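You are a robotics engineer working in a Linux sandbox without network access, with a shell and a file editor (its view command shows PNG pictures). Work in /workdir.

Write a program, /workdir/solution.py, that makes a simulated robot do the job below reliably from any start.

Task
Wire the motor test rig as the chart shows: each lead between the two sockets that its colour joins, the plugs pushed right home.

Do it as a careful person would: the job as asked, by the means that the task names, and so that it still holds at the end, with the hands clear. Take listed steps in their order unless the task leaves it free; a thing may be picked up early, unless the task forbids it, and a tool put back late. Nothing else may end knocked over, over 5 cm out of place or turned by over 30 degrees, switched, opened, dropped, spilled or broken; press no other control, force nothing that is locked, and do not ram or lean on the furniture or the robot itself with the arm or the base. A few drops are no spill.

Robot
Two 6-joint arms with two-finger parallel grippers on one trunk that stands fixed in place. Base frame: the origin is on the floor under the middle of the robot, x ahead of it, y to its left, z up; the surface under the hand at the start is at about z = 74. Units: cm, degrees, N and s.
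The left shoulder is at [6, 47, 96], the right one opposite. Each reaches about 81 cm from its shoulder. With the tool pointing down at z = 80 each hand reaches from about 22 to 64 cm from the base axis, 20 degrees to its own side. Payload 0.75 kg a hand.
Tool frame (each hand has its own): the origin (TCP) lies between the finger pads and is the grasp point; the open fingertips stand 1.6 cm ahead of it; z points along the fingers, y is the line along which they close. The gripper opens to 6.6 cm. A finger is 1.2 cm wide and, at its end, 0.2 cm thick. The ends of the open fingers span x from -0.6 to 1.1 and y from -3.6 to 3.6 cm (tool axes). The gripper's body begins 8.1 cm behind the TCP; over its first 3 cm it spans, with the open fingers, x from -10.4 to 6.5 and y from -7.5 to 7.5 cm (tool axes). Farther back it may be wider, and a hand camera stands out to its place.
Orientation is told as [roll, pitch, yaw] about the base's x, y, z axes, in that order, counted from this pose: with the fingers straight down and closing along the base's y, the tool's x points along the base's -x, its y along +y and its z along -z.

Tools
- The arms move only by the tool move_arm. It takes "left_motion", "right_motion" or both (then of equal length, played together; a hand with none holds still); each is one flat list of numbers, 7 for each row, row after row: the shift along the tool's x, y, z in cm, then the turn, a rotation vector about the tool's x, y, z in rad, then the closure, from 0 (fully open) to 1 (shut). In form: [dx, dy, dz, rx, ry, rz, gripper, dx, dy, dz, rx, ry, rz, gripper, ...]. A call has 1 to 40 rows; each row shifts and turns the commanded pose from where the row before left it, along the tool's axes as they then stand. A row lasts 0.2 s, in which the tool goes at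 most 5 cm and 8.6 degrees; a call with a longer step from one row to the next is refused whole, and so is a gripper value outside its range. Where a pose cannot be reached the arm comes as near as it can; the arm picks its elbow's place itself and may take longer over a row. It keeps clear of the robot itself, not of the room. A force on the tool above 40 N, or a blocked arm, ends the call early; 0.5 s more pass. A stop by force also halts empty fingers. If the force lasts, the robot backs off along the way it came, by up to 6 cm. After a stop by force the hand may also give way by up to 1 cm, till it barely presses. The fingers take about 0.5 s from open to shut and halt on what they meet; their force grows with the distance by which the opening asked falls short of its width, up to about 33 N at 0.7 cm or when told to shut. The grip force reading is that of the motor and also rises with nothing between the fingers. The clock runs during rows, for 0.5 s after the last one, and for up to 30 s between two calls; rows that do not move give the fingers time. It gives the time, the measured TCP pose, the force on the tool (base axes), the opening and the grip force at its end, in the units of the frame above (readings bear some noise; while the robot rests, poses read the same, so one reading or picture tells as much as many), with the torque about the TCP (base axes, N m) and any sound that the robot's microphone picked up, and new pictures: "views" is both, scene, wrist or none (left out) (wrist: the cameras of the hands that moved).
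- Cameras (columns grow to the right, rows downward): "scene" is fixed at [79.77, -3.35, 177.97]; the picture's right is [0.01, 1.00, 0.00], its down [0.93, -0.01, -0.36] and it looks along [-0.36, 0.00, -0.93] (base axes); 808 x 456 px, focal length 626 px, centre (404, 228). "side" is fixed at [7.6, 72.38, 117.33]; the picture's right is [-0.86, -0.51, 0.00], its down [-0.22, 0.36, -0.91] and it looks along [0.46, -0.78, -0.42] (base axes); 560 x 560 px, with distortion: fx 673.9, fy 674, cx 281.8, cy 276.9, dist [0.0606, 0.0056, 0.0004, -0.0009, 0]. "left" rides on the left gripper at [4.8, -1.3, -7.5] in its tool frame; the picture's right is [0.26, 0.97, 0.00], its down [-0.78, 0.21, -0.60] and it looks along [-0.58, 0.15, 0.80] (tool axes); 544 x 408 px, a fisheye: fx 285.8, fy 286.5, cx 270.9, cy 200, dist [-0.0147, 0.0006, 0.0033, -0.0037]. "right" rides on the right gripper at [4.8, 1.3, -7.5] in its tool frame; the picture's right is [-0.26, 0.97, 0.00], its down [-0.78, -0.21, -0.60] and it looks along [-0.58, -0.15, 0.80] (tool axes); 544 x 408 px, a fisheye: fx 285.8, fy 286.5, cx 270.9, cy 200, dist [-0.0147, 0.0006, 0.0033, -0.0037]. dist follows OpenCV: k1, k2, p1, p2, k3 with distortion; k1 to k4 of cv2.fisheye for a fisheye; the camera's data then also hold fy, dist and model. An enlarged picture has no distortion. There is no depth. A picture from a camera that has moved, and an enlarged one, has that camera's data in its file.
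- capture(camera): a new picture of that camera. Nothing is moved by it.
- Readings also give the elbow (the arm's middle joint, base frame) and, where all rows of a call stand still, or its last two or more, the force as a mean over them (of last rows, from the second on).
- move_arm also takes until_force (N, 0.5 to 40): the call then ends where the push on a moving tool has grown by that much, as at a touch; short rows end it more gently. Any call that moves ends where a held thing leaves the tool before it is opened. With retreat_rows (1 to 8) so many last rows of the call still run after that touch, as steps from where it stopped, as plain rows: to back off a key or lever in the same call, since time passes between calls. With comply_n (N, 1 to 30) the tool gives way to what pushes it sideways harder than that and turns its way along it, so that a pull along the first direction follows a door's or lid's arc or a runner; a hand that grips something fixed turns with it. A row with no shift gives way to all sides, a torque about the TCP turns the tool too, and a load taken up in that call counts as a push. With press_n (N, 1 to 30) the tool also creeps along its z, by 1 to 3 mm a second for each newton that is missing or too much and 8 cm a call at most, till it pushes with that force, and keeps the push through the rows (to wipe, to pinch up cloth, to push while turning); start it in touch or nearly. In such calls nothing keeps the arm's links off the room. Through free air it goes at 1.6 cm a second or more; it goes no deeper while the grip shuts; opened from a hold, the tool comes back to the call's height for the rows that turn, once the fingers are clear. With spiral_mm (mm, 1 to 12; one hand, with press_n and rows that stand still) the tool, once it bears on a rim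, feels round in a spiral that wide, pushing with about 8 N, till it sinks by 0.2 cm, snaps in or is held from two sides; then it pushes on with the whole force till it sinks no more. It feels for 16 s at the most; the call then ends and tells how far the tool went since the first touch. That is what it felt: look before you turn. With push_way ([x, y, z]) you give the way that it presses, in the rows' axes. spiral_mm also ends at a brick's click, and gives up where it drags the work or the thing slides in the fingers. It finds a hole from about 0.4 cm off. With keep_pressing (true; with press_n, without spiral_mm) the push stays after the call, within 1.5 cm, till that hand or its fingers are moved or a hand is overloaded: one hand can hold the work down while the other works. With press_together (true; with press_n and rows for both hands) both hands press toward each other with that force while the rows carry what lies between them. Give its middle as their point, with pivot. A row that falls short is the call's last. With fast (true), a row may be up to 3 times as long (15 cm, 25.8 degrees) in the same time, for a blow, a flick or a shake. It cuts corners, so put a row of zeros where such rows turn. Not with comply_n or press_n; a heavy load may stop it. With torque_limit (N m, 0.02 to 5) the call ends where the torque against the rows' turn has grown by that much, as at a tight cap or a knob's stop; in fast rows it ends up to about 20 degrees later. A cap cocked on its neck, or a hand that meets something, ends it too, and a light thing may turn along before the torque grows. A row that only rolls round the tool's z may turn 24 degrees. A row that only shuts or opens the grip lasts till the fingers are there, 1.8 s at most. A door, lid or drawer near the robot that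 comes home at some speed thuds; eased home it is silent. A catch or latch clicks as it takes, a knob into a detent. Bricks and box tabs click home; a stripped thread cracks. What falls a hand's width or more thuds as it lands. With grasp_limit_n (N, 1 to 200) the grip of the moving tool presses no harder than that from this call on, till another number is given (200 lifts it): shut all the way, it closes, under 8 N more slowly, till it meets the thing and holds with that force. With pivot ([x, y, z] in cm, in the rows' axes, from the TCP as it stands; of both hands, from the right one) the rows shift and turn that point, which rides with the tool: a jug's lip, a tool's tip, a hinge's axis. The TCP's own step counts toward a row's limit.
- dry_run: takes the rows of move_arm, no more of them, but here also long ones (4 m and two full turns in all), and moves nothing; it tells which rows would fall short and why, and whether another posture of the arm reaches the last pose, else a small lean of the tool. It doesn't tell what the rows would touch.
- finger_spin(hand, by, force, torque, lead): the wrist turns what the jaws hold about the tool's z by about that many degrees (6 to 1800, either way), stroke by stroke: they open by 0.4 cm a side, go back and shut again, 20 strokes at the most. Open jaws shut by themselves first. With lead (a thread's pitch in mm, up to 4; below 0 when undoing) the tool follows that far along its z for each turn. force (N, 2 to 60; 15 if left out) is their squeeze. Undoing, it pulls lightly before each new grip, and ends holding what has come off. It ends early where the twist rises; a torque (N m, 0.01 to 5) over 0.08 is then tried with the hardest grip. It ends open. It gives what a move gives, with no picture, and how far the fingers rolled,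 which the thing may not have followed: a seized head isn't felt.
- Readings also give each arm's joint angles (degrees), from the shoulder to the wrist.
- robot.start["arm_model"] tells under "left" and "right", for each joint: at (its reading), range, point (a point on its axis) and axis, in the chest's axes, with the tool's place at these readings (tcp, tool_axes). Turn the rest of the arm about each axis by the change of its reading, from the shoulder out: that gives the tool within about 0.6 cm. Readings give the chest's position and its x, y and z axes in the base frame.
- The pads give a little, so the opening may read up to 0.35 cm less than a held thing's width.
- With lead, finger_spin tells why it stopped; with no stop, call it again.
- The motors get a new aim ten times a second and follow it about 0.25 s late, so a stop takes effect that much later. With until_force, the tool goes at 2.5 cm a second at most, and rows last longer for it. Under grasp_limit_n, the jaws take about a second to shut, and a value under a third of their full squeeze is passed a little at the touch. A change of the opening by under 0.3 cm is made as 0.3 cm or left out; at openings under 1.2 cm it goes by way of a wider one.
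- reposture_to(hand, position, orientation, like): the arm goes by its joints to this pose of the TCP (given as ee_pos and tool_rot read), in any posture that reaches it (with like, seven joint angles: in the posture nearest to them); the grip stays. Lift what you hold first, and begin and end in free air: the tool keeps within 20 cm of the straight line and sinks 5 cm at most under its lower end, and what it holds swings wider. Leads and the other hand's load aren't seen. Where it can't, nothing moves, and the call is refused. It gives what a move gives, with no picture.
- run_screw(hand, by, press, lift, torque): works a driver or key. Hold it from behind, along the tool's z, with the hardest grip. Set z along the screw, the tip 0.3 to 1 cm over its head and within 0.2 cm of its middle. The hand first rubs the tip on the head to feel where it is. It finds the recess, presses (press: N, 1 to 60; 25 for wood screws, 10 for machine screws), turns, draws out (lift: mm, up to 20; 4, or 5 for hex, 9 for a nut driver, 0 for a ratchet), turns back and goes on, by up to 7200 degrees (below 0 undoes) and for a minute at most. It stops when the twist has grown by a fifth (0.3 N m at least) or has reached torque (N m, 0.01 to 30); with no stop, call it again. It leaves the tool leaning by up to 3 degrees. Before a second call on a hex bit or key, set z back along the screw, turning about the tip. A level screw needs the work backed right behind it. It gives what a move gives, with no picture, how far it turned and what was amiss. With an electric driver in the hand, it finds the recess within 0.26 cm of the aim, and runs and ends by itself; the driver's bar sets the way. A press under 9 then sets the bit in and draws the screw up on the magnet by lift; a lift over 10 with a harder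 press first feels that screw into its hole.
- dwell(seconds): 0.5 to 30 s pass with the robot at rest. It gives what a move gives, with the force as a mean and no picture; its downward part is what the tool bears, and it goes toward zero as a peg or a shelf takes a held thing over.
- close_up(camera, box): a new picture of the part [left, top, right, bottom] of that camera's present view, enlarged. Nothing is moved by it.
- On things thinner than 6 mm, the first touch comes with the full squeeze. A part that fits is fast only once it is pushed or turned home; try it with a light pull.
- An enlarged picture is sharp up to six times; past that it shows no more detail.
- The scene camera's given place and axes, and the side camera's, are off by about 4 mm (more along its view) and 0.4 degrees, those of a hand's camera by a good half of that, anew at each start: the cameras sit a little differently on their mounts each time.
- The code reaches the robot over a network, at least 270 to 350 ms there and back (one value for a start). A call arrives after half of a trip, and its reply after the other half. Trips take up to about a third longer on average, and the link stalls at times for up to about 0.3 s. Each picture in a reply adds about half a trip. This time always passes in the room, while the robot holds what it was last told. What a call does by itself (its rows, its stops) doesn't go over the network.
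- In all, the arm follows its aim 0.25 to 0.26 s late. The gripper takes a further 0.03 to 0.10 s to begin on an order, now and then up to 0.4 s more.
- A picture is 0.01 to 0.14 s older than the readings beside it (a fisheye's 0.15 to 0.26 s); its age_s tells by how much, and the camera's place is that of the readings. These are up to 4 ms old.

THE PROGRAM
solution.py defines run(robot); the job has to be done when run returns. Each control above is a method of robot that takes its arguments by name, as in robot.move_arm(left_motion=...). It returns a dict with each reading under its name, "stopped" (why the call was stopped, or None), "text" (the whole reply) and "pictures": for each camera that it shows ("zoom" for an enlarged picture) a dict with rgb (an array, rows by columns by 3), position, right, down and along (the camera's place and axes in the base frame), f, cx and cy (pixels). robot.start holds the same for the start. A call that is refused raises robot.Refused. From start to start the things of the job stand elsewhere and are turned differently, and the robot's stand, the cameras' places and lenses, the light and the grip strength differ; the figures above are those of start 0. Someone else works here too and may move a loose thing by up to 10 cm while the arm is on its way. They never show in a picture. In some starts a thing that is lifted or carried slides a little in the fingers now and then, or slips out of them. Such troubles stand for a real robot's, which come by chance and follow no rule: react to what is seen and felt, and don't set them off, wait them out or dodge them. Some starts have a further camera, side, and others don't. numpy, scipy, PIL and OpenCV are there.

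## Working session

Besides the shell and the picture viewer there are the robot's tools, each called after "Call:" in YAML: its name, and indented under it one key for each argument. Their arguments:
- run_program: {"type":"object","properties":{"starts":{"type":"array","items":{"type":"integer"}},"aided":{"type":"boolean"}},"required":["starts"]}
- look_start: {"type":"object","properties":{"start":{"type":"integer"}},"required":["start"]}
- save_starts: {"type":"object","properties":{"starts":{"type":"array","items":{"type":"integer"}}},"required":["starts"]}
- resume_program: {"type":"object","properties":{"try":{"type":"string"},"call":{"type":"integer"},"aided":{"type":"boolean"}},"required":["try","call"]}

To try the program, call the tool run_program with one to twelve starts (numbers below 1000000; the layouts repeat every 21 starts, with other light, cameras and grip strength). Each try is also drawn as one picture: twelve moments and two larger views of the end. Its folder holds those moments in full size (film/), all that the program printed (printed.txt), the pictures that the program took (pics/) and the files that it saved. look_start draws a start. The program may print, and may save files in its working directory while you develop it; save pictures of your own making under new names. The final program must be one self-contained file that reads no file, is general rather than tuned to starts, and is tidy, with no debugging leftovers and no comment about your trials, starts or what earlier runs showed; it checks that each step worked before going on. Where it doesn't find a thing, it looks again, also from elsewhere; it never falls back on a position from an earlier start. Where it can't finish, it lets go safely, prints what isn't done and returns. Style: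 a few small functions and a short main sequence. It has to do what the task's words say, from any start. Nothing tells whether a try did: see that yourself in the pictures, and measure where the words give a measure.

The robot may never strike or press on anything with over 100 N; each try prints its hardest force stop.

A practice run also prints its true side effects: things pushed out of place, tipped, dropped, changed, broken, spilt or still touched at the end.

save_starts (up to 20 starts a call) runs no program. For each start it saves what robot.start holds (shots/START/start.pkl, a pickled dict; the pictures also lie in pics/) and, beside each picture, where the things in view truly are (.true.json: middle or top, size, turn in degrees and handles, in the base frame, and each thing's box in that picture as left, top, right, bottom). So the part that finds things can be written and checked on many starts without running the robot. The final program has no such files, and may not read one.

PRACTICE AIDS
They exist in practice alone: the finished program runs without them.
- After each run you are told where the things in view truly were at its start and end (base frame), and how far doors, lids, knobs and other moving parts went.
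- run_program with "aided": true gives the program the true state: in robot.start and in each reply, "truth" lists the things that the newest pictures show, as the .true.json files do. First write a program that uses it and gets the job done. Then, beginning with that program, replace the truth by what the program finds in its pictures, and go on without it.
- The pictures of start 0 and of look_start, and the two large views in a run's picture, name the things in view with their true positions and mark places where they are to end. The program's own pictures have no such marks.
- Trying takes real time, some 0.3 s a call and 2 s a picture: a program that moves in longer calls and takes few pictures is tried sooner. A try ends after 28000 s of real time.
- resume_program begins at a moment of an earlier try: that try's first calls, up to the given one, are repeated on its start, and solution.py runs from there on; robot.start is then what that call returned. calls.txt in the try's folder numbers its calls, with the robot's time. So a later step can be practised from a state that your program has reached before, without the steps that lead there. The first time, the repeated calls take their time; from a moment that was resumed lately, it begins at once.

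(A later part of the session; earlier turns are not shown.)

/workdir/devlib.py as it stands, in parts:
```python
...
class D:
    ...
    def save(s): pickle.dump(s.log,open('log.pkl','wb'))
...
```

```bash
cd /workdir && ls runs | tail -15; ls runs/031* | head -30; cat wayp.py seg.sh sm.py
```

```text
030_start39
030_start40
030_start41
031_start22
031_start25
031_start26
031_start27
031_start30
031_start31
031_start35
031_start36
031_start37
031_start39
031_start40
031_start41
runs/031_start22:
calls.txt
film
film.png
log.pkl
notes.txt
pics
printed.txt
solution.py

runs/031_start25:
calls.txt
film
film.png
log.pkl
notes.txt
pics
printed.txt
solution.py

runs/031_start26:
calls.txt
film
film.png
log.pkl
notes.txt
pics
printed.txt
solution.py

from st import *
ims=[]
for spec in sys.argv[2:]:
    run,c=spec.split(':'); L=load('runs/'+run); k=max(j for j in range(int(c)+1) if L[j][0]=='close_up')
    im=cv2.resize(cv2.imread(L[k][2]['pictures']['zoom']['file'])[...,::-1],(400,400),interpolation=cv2.INTER_AREA); cv2.putText(im,f'{run[9:]}:{k}',(3,15),0,.5,(255,0,255),2); ims.append(im)
mont(ims,int(sys.argv[1]),'v/m.png')
# seg.sh RUN fromcall tocall [grep -v pattern]
awk -v a=$2 -v b=$3 '{n=substr($1,2)+0} /^\[/ && n>=a && n<=b' runs/$1/notes.txt | cut -c1-150 | grep -v -E "${4:-zzzz}"
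import sys,re
short={"the plug lies awkwardly":'awk',"the plug isn't where":'notthere',"the fingers didn't":'nogrip',"the plug slipped":'slip',"the plug didn't snap":'nosnap',"no hand":'nohand',"the arm fell":'short',"no plug":'noplug',"the plug didn't stay":'gone',"the pin didn":"nohole","the plug fell":'fell'}
for run in sys.argv[1:]:
    print(run); line=''; 
    for l in open(f'runs/{run}/notes.txt'):
        w=l.replace('[',' ').replace(']',' ').split()
        if len(w)<2: continue
        k=w[1]
        if k=='MOVE': line+=f"{w[0]}{w[4][0].upper()}"+{'take':'d','turn':'t','out':'l','rake':'k','True':'t','False':'l'}[w[-1]]
        elif k=='landed': line+='.' if w[2]=='False' else ('v' if float(w[5])>.2 else 'x')
        elif k=='way': line+='?' if float(w[2])<.3 else '.'
        elif k=='spiral': line+='v' if float(w[4])<-.5 else 'x'
        elif k=='PULLED': line+=' PULL '
        elif k=='GONE': line+=' GONE:'+w[2]+w[3]+' '
        elif k=='side': line+='s'
        elif k=='STOP': line+='#'
        elif k=='bear': line+='-' if 'True' not in l else '!'
        elif k=='wig': line+='' if line[-1]=='W' else 'W'
        elif k=='regrasp': line+='RS'[int(w[2])]
        elif k=='STANDING': line+=' '+w[0]+'stand'
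        elif k=='inspect': line+=' i'
        elif k=='SETBACK':
            t=l.split('SETBACK ')[1].strip(); line+=f"<{w[0]} "+next((v for a,v in short.items() if t.startswith(a)),re.sub(r'stopped in row \d+ \(\w+ hand\): ','',t)[:22])+'>'
        elif k in('DONE','GAVE'): print('  ',w[0],'ok ' if k=='DONE' else 'NO ',' '.join(w[2:4] if k=='DONE' else w[3:5]).ljust(11),line); line=''
        elif k=='Traceback' or 'Error' in l: print(l[:150].strip())
    if line: print('  ...',line)
```

```bash
cd /workdir && python3 sm.py 031_start26 031_start37 031_start41 031_start40; grep -E "gap|way|side|seat|PULLED|DONE" runs/031_start26/notes.txt | tail -40 | cut -c1-170
```

```text
031_start26
   103 ok  SWITCH OUT   i42Lt.v--R-!
   214 ok  METER A      i116Ll i142Rt.v--R----R--!
   281 ok  MOTOR +      i227Rd.v--R--!
   348 ok  SPEED WIPER  i294Rt.v--R-!
   405 ok  MOTOR -      i361Rt.v!
   466 ok  SUPPLY -     i418Rt.v-!
   562 ok  METER COM    i479Ll i499Rt.v--R-!
   626 ok  SPEED LOW    i575Lt.v--
   684 ok  SUPPLY +     i639Ld.v-!
   864 ok  SWITCH IN    i697Lt.v--R--!R------R------R---- PULL <779 the plug stops short o> i798Lds.v--R--!R------
031_start37
   101 ok  SWITCH OUT   i42Lt.v--R-!
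   235 ok  METER A      i114Ll i138Rt<163 the plug lies askew in> i182Rt.v--R-!
   310 ok  MOTOR +      i248Rt.v--R--!
   365 ok  SPEED WIPER  i323Rd.v--R-!
   687 ok  MOTOR -      i378Rt.v--R---!R------R-----#-R--- PULL <478 the plug stops short o> i496Rts.v--R---!R----R----R-- PULL <582 the plug stops short o> i600Rds.v--R---!R-----R-----
   762 ok  SUPPLY -     i700Rl i721Rd?v-!
   833 ok  METER COM    i775Rt.v--R--!
   895 ok  SPEED LOW    i846Lt.v-!
   961 ok  SUPPLY +     i908Ld.v--R-!
   1029 ok  SWITCH IN    i974Lt.v--R-!
031_start41
   80 ok  SWITCH OUT   i42Ld.v--
   161 ok  METER A      i93Ll i117Rt.v-!
   258 ok  MOTOR +      i174Rl i194Rt.v--R--!
   350 ok  SPEED WIPER  i271Rl i<295 gone> i306Rt.v-!
   414 ok  MOTOR -      i363Rd.v--R-!
   485 ok  SUPPLY -     i427Rt.v--R-!
   563 ok  METER COM    i498Ll i522Rd.v--
   656 ok  SPEED LOW    i576Lt.v--R-!R------
   723 ok  SUPPLY +     i669Lt.v--R-!
   781 ok  SWITCH IN    i736Lt.v-!
031_start40
   317 ok  METER A      i42Lt.v--#<86 the force on the tool ># i101Lt#<128 the force on the tool ># i i149Lt#<176 the force on the tool > i194Ld#<213 the force on the tool > i234Ll i259Rt.v--R--!
   363 ok  MOTOR +      i330Rd.v--
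   422 ok  SPEED WIPER  i376Rt.v--
   472 ok  MOTOR -      i435Rd.v--
   533 ok  SUPPLY -     i485Rt.v--
   601 ok  METER COM    i546Lt.v--R--!
   658 ok  SPEED LOW    i614Lt.v-!
   727 ok  SUPPLY +     i671Ld.v--R--!
   797 ok  SWITCH IN    i740Lt.v--R-!
   1116 ok  SWITCH OUT   i i816Rd#<836 the force on the tool ># i i858Rl<877 nogrip> i891Rd#<911 the force on the tool ># i926Rd#<945 the force on the tool ># i i967Rd#<973 short> i i991Lt#<996 short> i i1014Rl#<1020 short> i1031Rl i1055Rt.v--R--!
  ...  GONE:SUPPLY-  i i i i i i i<1168 noplug> i i i i i i i<1217 noplug> i i i i i i i i<1272 noplug> i i i1295Rl#<1311 the force on the tool >### i i i i i i i i<1374 noplug> i i i i i i i<1424 noplug> i i i i i i i<1472 noplug> i i i i i i i<1522 noplug> i i i i i i i i<1577 noplug> i i i i i<1613 noplug> i i i i i i i i<1671 noplug> i i i i i i i<1719 noplug>
[315] seat SPEED WIPER 1.53 -10.0
[322] way 0.86 [-0.15  0.69  0.  ] [ 0.05  0.01 -0.03] T[44.4, -12.3, 80.8]/2
[339] gap SPEED_WIPER blue 0.63 0.62 [ 44.37 -11.96  78.18] [-0.02  0.05  0.47] [1.3  0.13 0.  ] 0.46 T[44.6, -11.6, 79.8]/1
[348] gap SPEED_WIPER blue 0.53 0.41 [ 44.37 -11.96  78.18] [ 0.    0.07 -0.04] [ 0.02 -0.05  0.  ] -0.05 T[44.6, -11.6, 79.3]/1
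[348] DONE SPEED WIPER T[44.6, -11.6, 79.3]/1
[383] seat MOTOR - 1.31 60.0
[389] way 0.78 [0.15 0.87 0.  ] [ 0.03  0.08 -0.07] T[54.9, -18.0, 80.8]/1
[405] gap MOTOR_- black 0.64 0.41 [ 53.67 -18.27  78.22] [-0.04 -0.11  0.1 ] [ 0.13 -0.    0.  ] 0.08 T[54.0, -17.8, 79.3]/1
[405] DONE MOTOR - T[54.0, -17.8, 79.3]/1
[439] seat SUPPLY - 1.15 70.0
[447] way 0.71 [ 0.62 -0.58  0.  ] [0.05 0.07 0.12] T[53.7, 3.6, 80.8]/1
[466] gap SUPPLY_- black 0.61 0.32 [53.71  2.22 78.03] [-0.04  0.    0.02] [-0.15 -0.09  0.  ] 0.02 T[54.0, 2.8, 79.3]/1
[466] DONE SUPPLY - T[54.0, 2.8, 79.3]/1
[524] seat METER COM 0.6 10.0
[531] way 0.77 [0.82 0.41 0.  ] [0.08 0.08 0.08] T[54.9, -2.7, 80.8]/2
[551] gap METER_COM green 0.72 0.59 [53.78 -2.83 78.07] [-0.04  0.02  0.65] [1.85 0.24 0.  ] 0.65 T[54.1, -2.4, 79.9]/2
[562] gap METER_COM green 0.66 0.4 [53.78 -2.83 78.07] [-0.1  -0.01 -0.01] [-0.09 -0.01  0.  ] -0.03 T[54.0, -2.4, 79.2]/0
[562] DONE METER COM T[54.0, -2.4, 79.2]/0
[596] seat SPEED LOW 1.37 -30.0
[603] way 0.82 [0.   0.68 0.  ] [-0.01 -0.   -0.02] T[44.2, -8.2, 80.8]/0
[626] gap SPEED_LOW green 0.63 0.39 [44.51 -8.07 78.17] [-0.08  0.09  0.01] [0.01 0.01 0.  ] -0.01 T[44.6, -7.6, 79.3]/1
[626] DONE SPEED LOW T[44.6, -7.6, 79.3]/1
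[651] seat SUPPLY + 1.52 -80.0
[659] way 0.51 [-0.53  0.3   0.  ] [ 0.04  0.08 -0.01] T[53.6, 7.3, 80.8]/2
[684] gap SUPPLY_+ red 0.65 0.33 [53.88  6.42 78.16] [-0.04  0.08 -0.01] [-0.19  0.03  0.  ] -0.03 T[54.0, 6.8, 79.3]/1
[684] DONE SUPPLY + T[54.0, 6.8, 79.3]/1
[719] seat SWITCH IN 1.53 -90.0
[726] way 0.78 [-0.41 -0.55  0.  ] [-0.04  0.05 -0.04] T[45.2, 5.4, 80.8]/2
[743] gap SWITCH_IN red 0.65 0.24 [44.48  4.62 78.19] [0.   0.09 0.41] [ 0.9 -0.1  0. ] 0.39 T[44.6, 5.0, 79.7]/0
[751] gap SWITCH_IN red 0.61 0.25 [44.48  4.62 78.19] [-0.02  0.06  0.27] [ 0.07 -0.15  0.  ] 0.26 T[44.6, 4.9, 79.6]/1
[762] gap SWITCH_IN red 0.62 0.24 [44.48  4.62 78.19] [0.01 0.07 0.28] [-0.02 -0.17  0.  ] 0.27 T[44.6, 5.0, 79.6]/1
[773] gap SWITCH_IN red 0.62 0.23 [44.48  4.62 78.19] [0.   0.14 0.34] [ 0.05 -0.18  0.  ] 0.31 T[44.6, 5.0, 79.6]/1
[779] PULLED -2.96 1.06 T[45.7, 3.7, 83.9]/5
[808] seat SWITCH IN 1.52 -100.0
[810] side [-1.11  2.91  3.05] 1.53
[818] way 0.55 [-0.37  0.38  0.  ] [ 0.07  0.03 -0.11] T[44.3, 5.4, 80.8]/2
[837] gap SWITCH_IN red 0.69 0.49 [44.44  4.66 78.26] [0.07 0.07 0.49] [ 1.43 -0.23  0.  ] 0.48 T[44.6, 5.0, 79.9]/1
[850] gap SWITCH_IN red 0.61 0.34 [44.44  4.66 78.26] [0.06 0.11 0.14] [ 0.3  -0.04  0.  ] 0.11 T[44.6, 5.1, 79.5]/1
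[864] gap SWITCH_IN red 0.58 0.34 [44.44  4.66 78.26] [0.03 0.16 0.13] [ 0.24 -0.02  0.  ] 0.09 T[44.6, 5.1, 79.5]/1
[864] DONE SWITCH IN T[44.6, 5.1, 79.5]/1
```

```bash
cd /workdir && grep -E "gap|way|side|seat|PULLED|DONE" runs/031_start37/notes.txt | awk '{n=substr($1,2)+0} n>380 && n<700' | cut -c1-150; grep -E "gap|way|side|seat|PULLED|DONE" runs/031_start41/notes.txt | awk '{n=substr($1,2)+0} n>570 && n<660' | cut -c1-150; python3 wayp.py 4 031_start26:720 031_start26:726 031_start26:773 031_start26:809 031_start26:818 031_start26:864 031_start41:600 031_start41:656
```

```text
[400] seat MOTOR - 1.4 60.0
[407] way 0.5 [ 1.   -0.31  0.  ] [ 0.13  0.04 -0.02] T[54.3, -21.7, 80.8]/2
[422] gap MOTOR_- black 0.6 0.18 [ 53.62 -23.74  78.17] [-0.03 -0.02  0.5 ] [1.26 0.14 0.  ] 0.49 T[54.0, -22.8, 79.8]/1
[439] gap MOTOR_- black 0.63 0.23 [ 53.62 -23.74  78.17] [-0.04 -0.01  0.38] [0.79 0.04 0.  ] 0.37 T[53.9, -22.8, 79.6]/1
[458] gap MOTOR_- black 0.61 0.24 [ 53.62 -23.74  78.17] [-0.03 -0.05  0.34] [0.96 0.37 0.  ] 0.33 T[54.0, -22.8, 79.5]/0
[473] gap MOTOR_- black 0.59 0.24 [ 53.62 -23.74  78.17] [-0.06 -0.1   0.29] [0.9  0.39 0.  ] 0.27 T[54.0, -22.8, 79.5]/0
[478] PULLED -2.17 1.06 T[55.4, -22.4, 82.9]/4
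[517] seat MOTOR - 1.05 70.0
[519] side [-2.04  2.25  3.05] 1.01
[527] way 0.42 [-0.14  0.96  0.  ] [ 0.23  0.08 -0.06] T[55.0, -22.8, 80.8]/2
[542] gap MOTOR_- black 0.65 0.15 [ 53.53 -23.97  78.21] [-0.    0.05  0.73] [1.69 0.75 0.  ] 0.74 T[54.0, -22.9, 79.9]/3
[552] gap MOTOR_- black 0.65 0.2 [ 53.53 -23.97  78.21] [0.03 0.08 0.31] [-0.07 -0.28  0.  ] 0.33 T[54.0, -22.8, 79.5]/1
[564] gap MOTOR_- black 0.61 0.18 [ 53.53 -23.97  78.21] [-0.02  0.02  0.17] [-0.51 -0.29  0.  ] 0.17 T[54.0, -22.8, 79.5]/1
[578] gap MOTOR_- black 0.64 0.19 [ 53.53 -23.97  78.21] [0.03 0.11 0.28] [-0.1  -0.25  0.  ] 0.3 T[54.0, -22.8, 79.5]/1
[582] PULLED -1.18 1.06 T[55.1, -22.3, 81.9]/7
[613] seat MOTOR - 0.8 60.0
[615] side [-2.41 -1.98  3.05] 1.52
[622] way 0.33 [1.13 0.24 0.  ] [ 0.29  0.09 -0.09] T[54.8, -21.8, 80.8]/2
[642] gap MOTOR_- black 0.69 0.21 [ 53.59 -23.74  78.24] [ 0.03 -0.02  0.44] [1.11 0.1  0.  ] 0.43 T[54.0, -22.8, 79.8]/1
[657] gap MOTOR_- black 0.56 0.21 [ 53.59 -23.74  78.24] [0.07 0.26 0.17] [ 0.72 -0.25  0.  ] 0.22 T[54.0, -22.8, 79.6]/0
[671] gap MOTOR_- black 0.64 0.19 [ 53.59 -23.74  78.24] [0.03 0.19 0.18] [ 0.63 -0.25  0.  ] 0.21 T[54.0, -22.8, 79.5]/1
[687] gap MOTOR_- black 0.55 0.22 [ 53.59 -23.74  78.24] [-0.04 -0.07  0.02] [-0.08 -0.21  0.  ] -0.0 T[54.0, -22.8, 79.3]/0
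[687] DONE MOTOR - T[54.0, -22.8, 79.3]/0
[596] seat SPEED LOW 1.48 -30.0
[602] way 0.85 [0.68 0.43 0.  ] [ 0.1  -0.05 -0.13] T[45.1, -8.4, 80.8]/2
[624] gap SPEED_LOW green 0.63 0.38 [44.1  -7.87 78.28] [-0.04  0.02  0.18] [ 0.34 -0.03  0.  ] 0.17 T[44.6, -7.6, 79.4]/1
[639] gap SPEED_LOW green 0.6 0.37 [44.1  -7.87 78.28] [ 0.12 -0.08  0.08] [0.28 0.01 0.  ] 0.1 T[44.6, -7.6, 79.5]/1
[656] gap SPEED_LOW green 0.56 0.39 [44.1  -7.87 78.28] [ 0.13 -0.08  0.06] [0.24 0.02 0.  ] 0.09 T[44.6, -7.6, 79.4]/1
[656] DONE SPEED LOW T[44.6, -7.6, 79.4]/1
```

View /workdir/v/m.png

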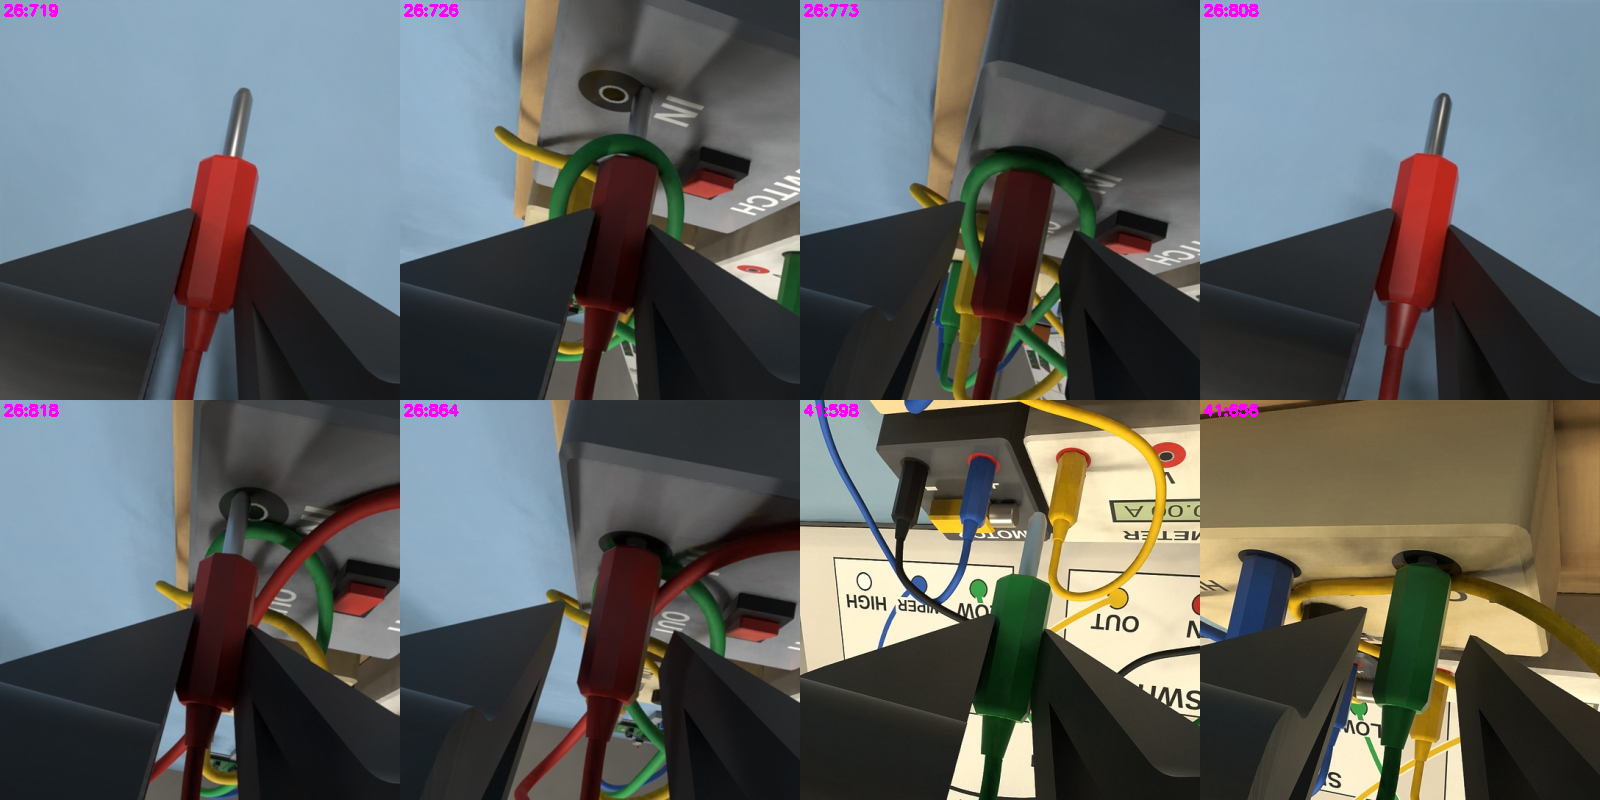

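```bash
cd /workdir && python3 wayp.py 4 031_start37:402 031_start37:407 031_start37:473 031_start37:527 031_start37:578 031_start37:622 031_start37:671 031_start37:687; cp v/m.png v/m1.png; grep -l PULLED runs/0[23]*/notes.txt; grep -h PULLED runs/0[23]*/notes.txt | wc -l
```

```text
runs/029_start12/notes.txt
runs/029_start15/notes.txt
runs/029_start17/notes.txt
runs/029_start2/notes.txt
runs/029_start9/notes.txt
runs/031_start26/notes.txt
runs/031_start36/notes.txt
runs/031_start37/notes.txt
12
```

View /workdir/v/m1.png

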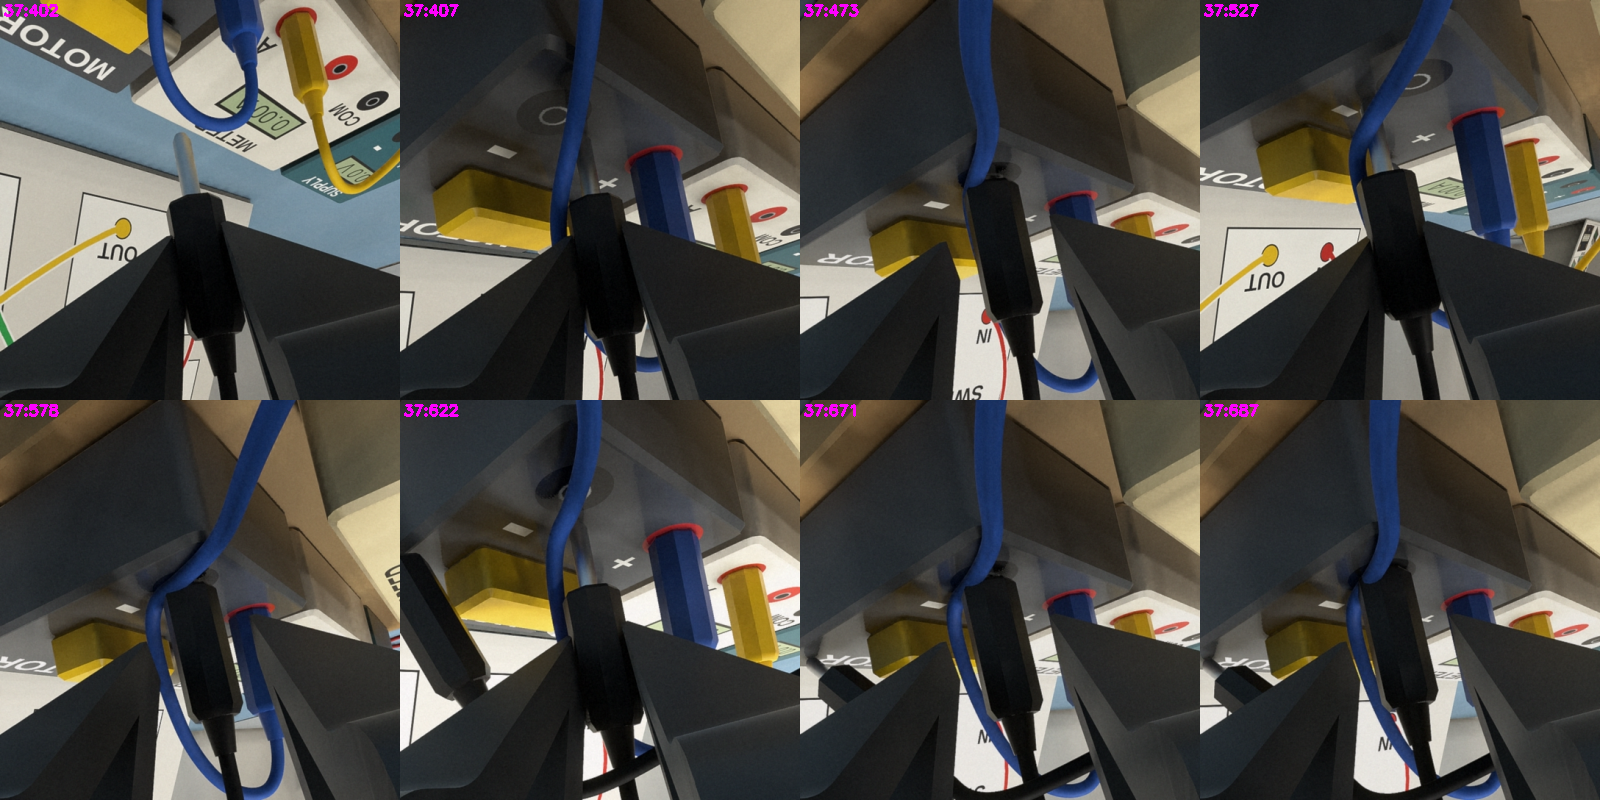

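```bash
cd /workdir && for r in runs/029_* runs/031_* runs/030_*; do python3 sm.py $(basename $r) | grep -E "PULL|R-+!R" | sed "s|^|$(basename $r) |" | cut -c1-260; done; cat runs/031_start26/printed.txt | head; python3 - <<'E'
from PIL import Image
import glob
ims=[]
for s in (22,25,26,27,30,31,35,36,37,39,40,41):
    fs=sorted(glob.glob(f'runs/031_start{s}/film/*'))
    if s==22: print(fs)
E
```

```text
029_start12    915 ok  SWITCH IN    i781Lt.v--R----R------R------R---- PULL sv--R-!
029_start15    590 ok  MOTOR -      i330Rt?v--R--!R------R------R--- PULL sv--R-!R------R------R-- PULL s#<516 the force on the tool > i535Rt.v--R-!
029_start17    302 ok  MOTOR +      i188Rt.v-!R----R------R------R---- PULL sv
029_start17    642 ok  MOTOR +      i315Rl i336Rt.v-!R----R------R------R--- PULL sx<442 nohole> i460Rd.v--R----R------R------R--- PULL svR<566 the plug couldn't be t> i585Rd.v--R--!
029_start2    1028 ok  SUPPLY +     i770Ld.v-!R---#-R---#-R----R---- PULL sv--R<893 the plug couldn't be t> i907Lt#<930 the held thing left th> i944Ll i965Lt.v--R--!
029_start9    572 ok  METER COM    i434Ll i457Rt.v--R----R------R------R---- PULL sv--
031_start26    864 ok  SWITCH IN    i697Lt.v--R--!R------R------R---- PULL <779 the plug stops short o> i798Lds.v--R--!R------
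031_start36    491 ok  MOTOR -      i325Rt?v--R--!R----R----#R--- PULL <421 the plug stops short o> i439Rds.v--R--!
031_start37    687 ok  MOTOR -      i378Rt.v--R---!R------R-----#-R--- PULL <478 the plug stops short o> i496Rts.v--R---!R----R----R-- PULL <582 the plug stops short o> i600Rds.v--R---!R-----R-----
031_start41    656 ok  SPEED LOW    i576Lt.v--R-!R------
All five leads are plugged in as the chart shows.
['runs/031_start22/film/00_0s.png', 'runs/031_start22/film/01_49s.png', 'runs/031_start22/film/02_86s.png', 'runs/031_start22/film/03_144s.png', 'runs/031_start22/film/04_204s.png', 'runs/031_start22/film/05_325s.png', 'runs/031_start22/film/06_455s.png', 'runs/031_start22/film/07_660s.png', 'runs/031_start22/film/08_776s.png', 'runs/031_start22/film/09_964s.png', 'runs/031_start22/film/10_1133s.png', 'runs/031_start22/film/11_1377s.png']
```

```bash
cd /workdir && python3 - <<'E'
from PIL import Image
import glob
W=Image.new('RGB',(4*480,3*400))
for i,s in enumerate((22,25,26,27,30,31,35,36,37,39,40,41)):
    f=sorted(glob.glob(f'runs/031_start{s}/film/*'))[-1]
    im=Image.open(f); 
    if i==0: print(im.size)
    w,h=im.size
    W.paste(im.resize((480,400)),((i%4)*480,(i//4)*400))
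W.save('v/m.png')
E
```

```text
(640, 400)
```

View /workdir/v/m.png

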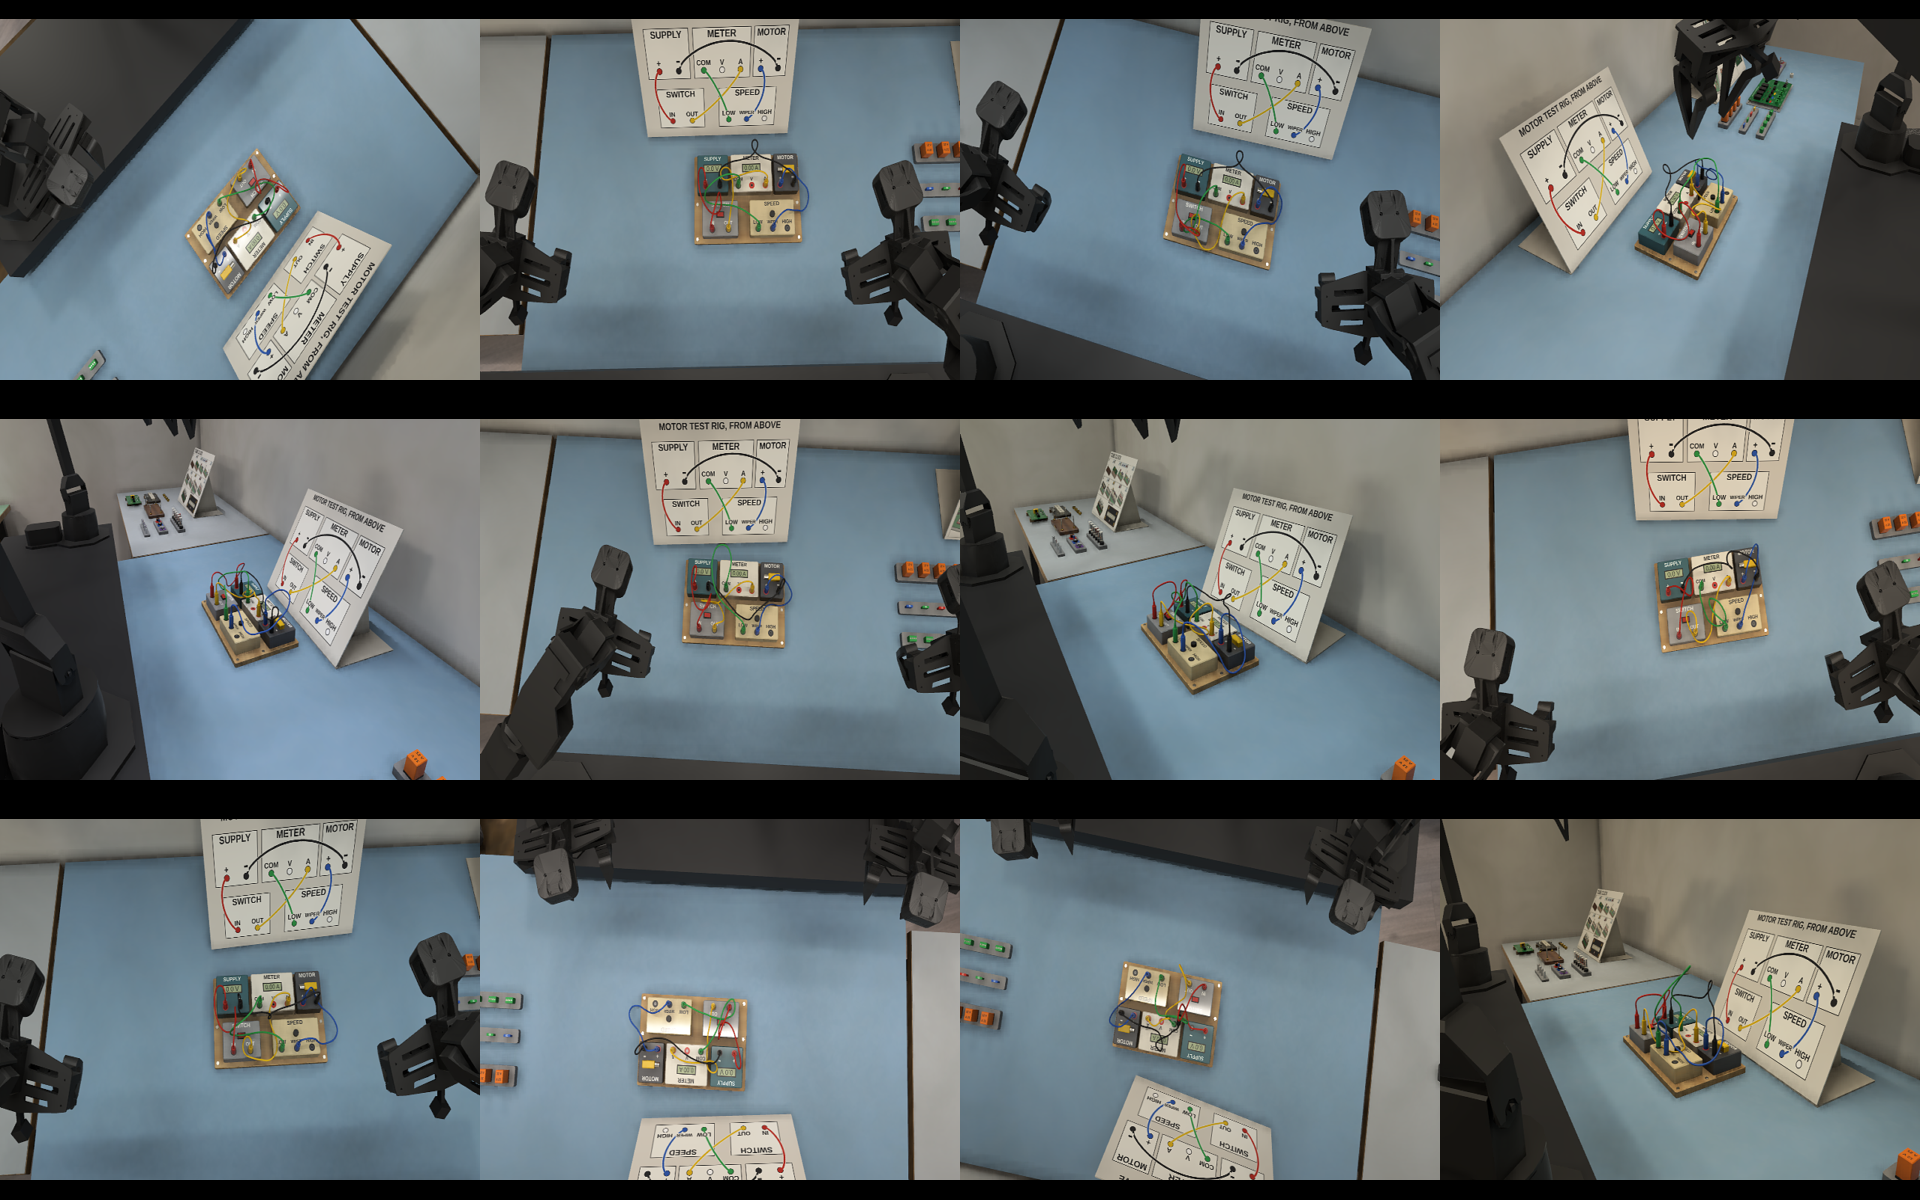

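```bash
cd /workdir && sh seg.sh 031_start40 42 135; echo; grep -h "spiral" runs/031_*/notes.txt runs/029_*/notes.txt | awk '{print}' | sed 's/\[/ /g;s/\]/ /g' | awk '$5>-0.9' | head -40
```

```text
[42] inspect 1.15 [0.8  0.81 0.71] [56.86 23.15 74.16] [0.68 6.47] T[56.7, 22.7, 74.6]/90
[42]   crossed [56.89 23.14 74.14] -0.22 -0.41
[42] MOVE SWITCH OUT left (55.3,23.1,74.5)@0 [  -0.    0. -125.] 0.62 (46.9,21.2,74.5)@45 turn
[45] settle 2 [ 0.12 -0.    0.25] [-0.33 -0.67  0.23]
[46] near 0.99 0.72 [55.07 23.22 74.47] [-0.03  0.07  0.22] [-0.47  0.38 -5.27]
[50] settle 4 [-0.02 -0.15  0.17] [ 0.15  0.82 -0.48]
[53] grip 1.04 [-0.02 -0.18 -0.13] T[56.8, 22.5, 74.7]/91
[55] settle 1 [ 0.02 -0.19 -0.49] [-0.48 -0.52 -0.31]
[60] turned 1.1 [ 0.04 -0.55  0.55] [-1.82  2.08 -1.73] T[48.0, 21.1, 75.1]/105
[61] regrip 1.04 T[48.1, 21.0, 74.6]/91
[64] held 0.77 1.04 [-0.09  0.03 -0.09] [ 0.23 -3.02 -0.04] T[47.2, 21.1, 78.1]/92
[64] seat SWITCH OUT 1.52 -10.0
[66] held 0.78 1.04 [ 0.2  -0.04 -0.19] [ 0.58  2.04 -0.04] T[44.5, 0.7, 88.1]/1
[70] settle 3 [ 0.02 -0.04  0.27] [-0.52 -0.25  0.08]
[72] held 0.75 1.04 [ 0.28 -0.09 -0.22] [0.65 4.57 0.04] T[44.4, 1.1, 80.8]/4
[72] way 0.81 [-0.43 -0.47  0.  ] [ 0.19 -0.05 -0.03] T[44.4, 1.1, 80.8]/4
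[81] settle 6 [ 0.05  0.01 -0.14] [ 1.21  0.9  -0.45]
[82] spiral [-0.26 -0.07 -0.57] [-0.8  1.1  0.1] T[44.3, 0.6, 80.3]/7
[83]   bear 14 [43.95  0.89 77.59] [-2.1 -0.7 12.3] False T[44.3, 0.6, 80.3]/7
[84]   bear 20 [43.95  0.87 77.47] [ 0.8 -2.4 16.6] False T[44.3, 0.6, 80.2]/7
[86] STOP stopped in row 3 (left hand): the force on the tool passed its limit at 40 N (the readings
[86] SETBACK stopped in row 3 (left hand): the force on the tool passed its limit at 40 N (the readings are from after the stop); the commanded pose i
[88] STOP stopped in row 3 (left hand): the force on the tool passed its limit at 40 N (the readings
[95] plugs yellow 1.16[50.9 19.7 74.6] 0.69[52.2 15.3 74.6] 0.64[58.5  2.6 78.7]
[101] inspect 1.16 [0.83 0.85 0.75] [50.96 19.64 74.6 ] [-82.25   4.27] T[51.3, 19.7, 74.7]/83
[101]   crossed [50.92 19.62 74.73] -82.85 8.08
[101] MOVE SWITCH OUT left (50.7,21.2,74.5)@-83 [ -0.   0. -80.] 1.52 (37.9,26.4,74.5)@-45 turn
[105] settle 3 [ 0.   -0.02 -0.15] [ 0.24  0.46 -0.12]
[106] near 1.16 0.77 [50.76 21.23 74.51] [0.02 0.04 0.03] [-0.37 -0.21  3.42]
[107] settle 1 [ 0.02 -0.07 -0.33] [ 0.32  0.58 -0.51]
[111] grip 1.04 [-0.38  0.05  0.18] T[51.3, 19.7, 74.8]/86
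[113] settle 1 [ 0.02 -0.05 -0.01] [-0.19 -0.2  -0.04]
[118] turned 1.13 [0.01 0.   0.15] [-0.36  0.79 -0.61] T[39.2, 25.4, 75.1]/108
[119] regrip 1.04 T[39.6, 25.1, 74.7]/93
[122] held 0.56 1.04 [ 0.11  0.05 -0.87] [-0.65 -0.06 -0.07] T[39.6, 25.1, 78.8]/93
[122] seat SWITCH OUT 1.52 -0.0
[124] held 0.87 1.04 [ 0.23 -0.   -0.94] [ 0.03  0.49 -0.29] T[44.7, 0.5, 88.8]/2
[128] STOP stopped in row 2 (left hand): the force on the tool passed its limit at 40 N (the readings
[128] SETBACK stopped in row 2 (left hand): the force on the tool passed its limit at 40 N (the readings are from after the stop); the commanded pose 
[130] STOP stopped in row 4 (left hand): the force on the tool passed its limit at 40 N (the readings

 289  spiral   0.03 -0.17 -0.09   4.1 8.7 4.2  T 44.7, -11.8, 80.8 /3
 179  spiral  -0.01 -0.09 -0.6    -2.3 -5.2  0.6  T 54.0, -10.2, 80.3 /5
 364  spiral   0.05 -0.06 -0.75   -1.6 -1.3  0.2  T 44.7, -21.8, 80.1 /4
 83  spiral  -0.01 -0.05 -0.74    0.8  0.3 -1.   T 44.6, 10.4, 80.0 /5
 382  spiral   0.1   0.02 -0.89   -2.7 -1.5  3.1  T 54.1, -7.8, 79.9 /2
 728  spiral   0.02 -0.07 -0.88   -2.6  0.3  0.3  T 44.5, 14.9, 79.9 /2
 655  spiral   0.02 -0.16 -0.59   -2.8  2.3  1.3  T 54.0, 6.6, 80.3 /4
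 168  spiral  -0.01  0.08 -0.79   -1.7  0.1  2.7  T 54.2, -15.1, 80.1 /5
 292  spiral   0.15 -0.08 -0.88   -1.7 -0.1  2.3  T 44.8, -16.7, 80.0 /4
 471  spiral   0.07  0.14 -0.78   -1.4  0.3  0.8  T 54.1, -22.6, 80.1 /5
 812  spiral   0.09  0.04 -0.85   -1.8 -1.2  1.3  T 54.2, -7.4, 80.0 /5
 82  spiral  -0.26 -0.07 -0.57   -0.8  1.1  0.1  T 44.3, 0.6, 80.3 /7
 706  spiral  -0.   -0.08 -0.89   -0.9  1.1  0.7  T 54.0, 6.7, 79.9 /3
 896  spiral  -0.16 -0.12 -0.79    0.2 -0.7  0.5  T 44.5, -0.2, 80.3 /4
 441  spiral  -0.14 -0.29 -0.21   -2.9 -6.7 13.1  T 44.2, -11.9, 80.7 /14
 577  spiral   0.01  0.04 -0.89   -2.6 -0.3  0.4  T 53.9, -7.3, 79.9 /3
 649  spiral  -0.4  -0.06 -0.8    0.3 1.3 1.1  T 44.6, -12.8, 80.3 /37
 304  spiral  -0.04  0.06 -0.84   -2.1 -3.1  0.4  T 54.0, -14.4, 80.0 /4
 385  spiral   0.02 -0.01 -0.88   -0.9 -0.6  1.4  T 44.7, -11.6, 79.9 /4
 920  spiral   0.03 -0.07 -0.63   1.4 4.1 1.7  T 54.0, -10.3, 80.3 /7
 146  spiral   0.06 -0.05 -0.57   -0.7  1.1  1.6  T 54.0, -5.1, 80.3 /1
 262  spiral  0.22 0.82 0.05   0.  5.9 7.6  T 45.2, -5.8, 80.8 /5
```

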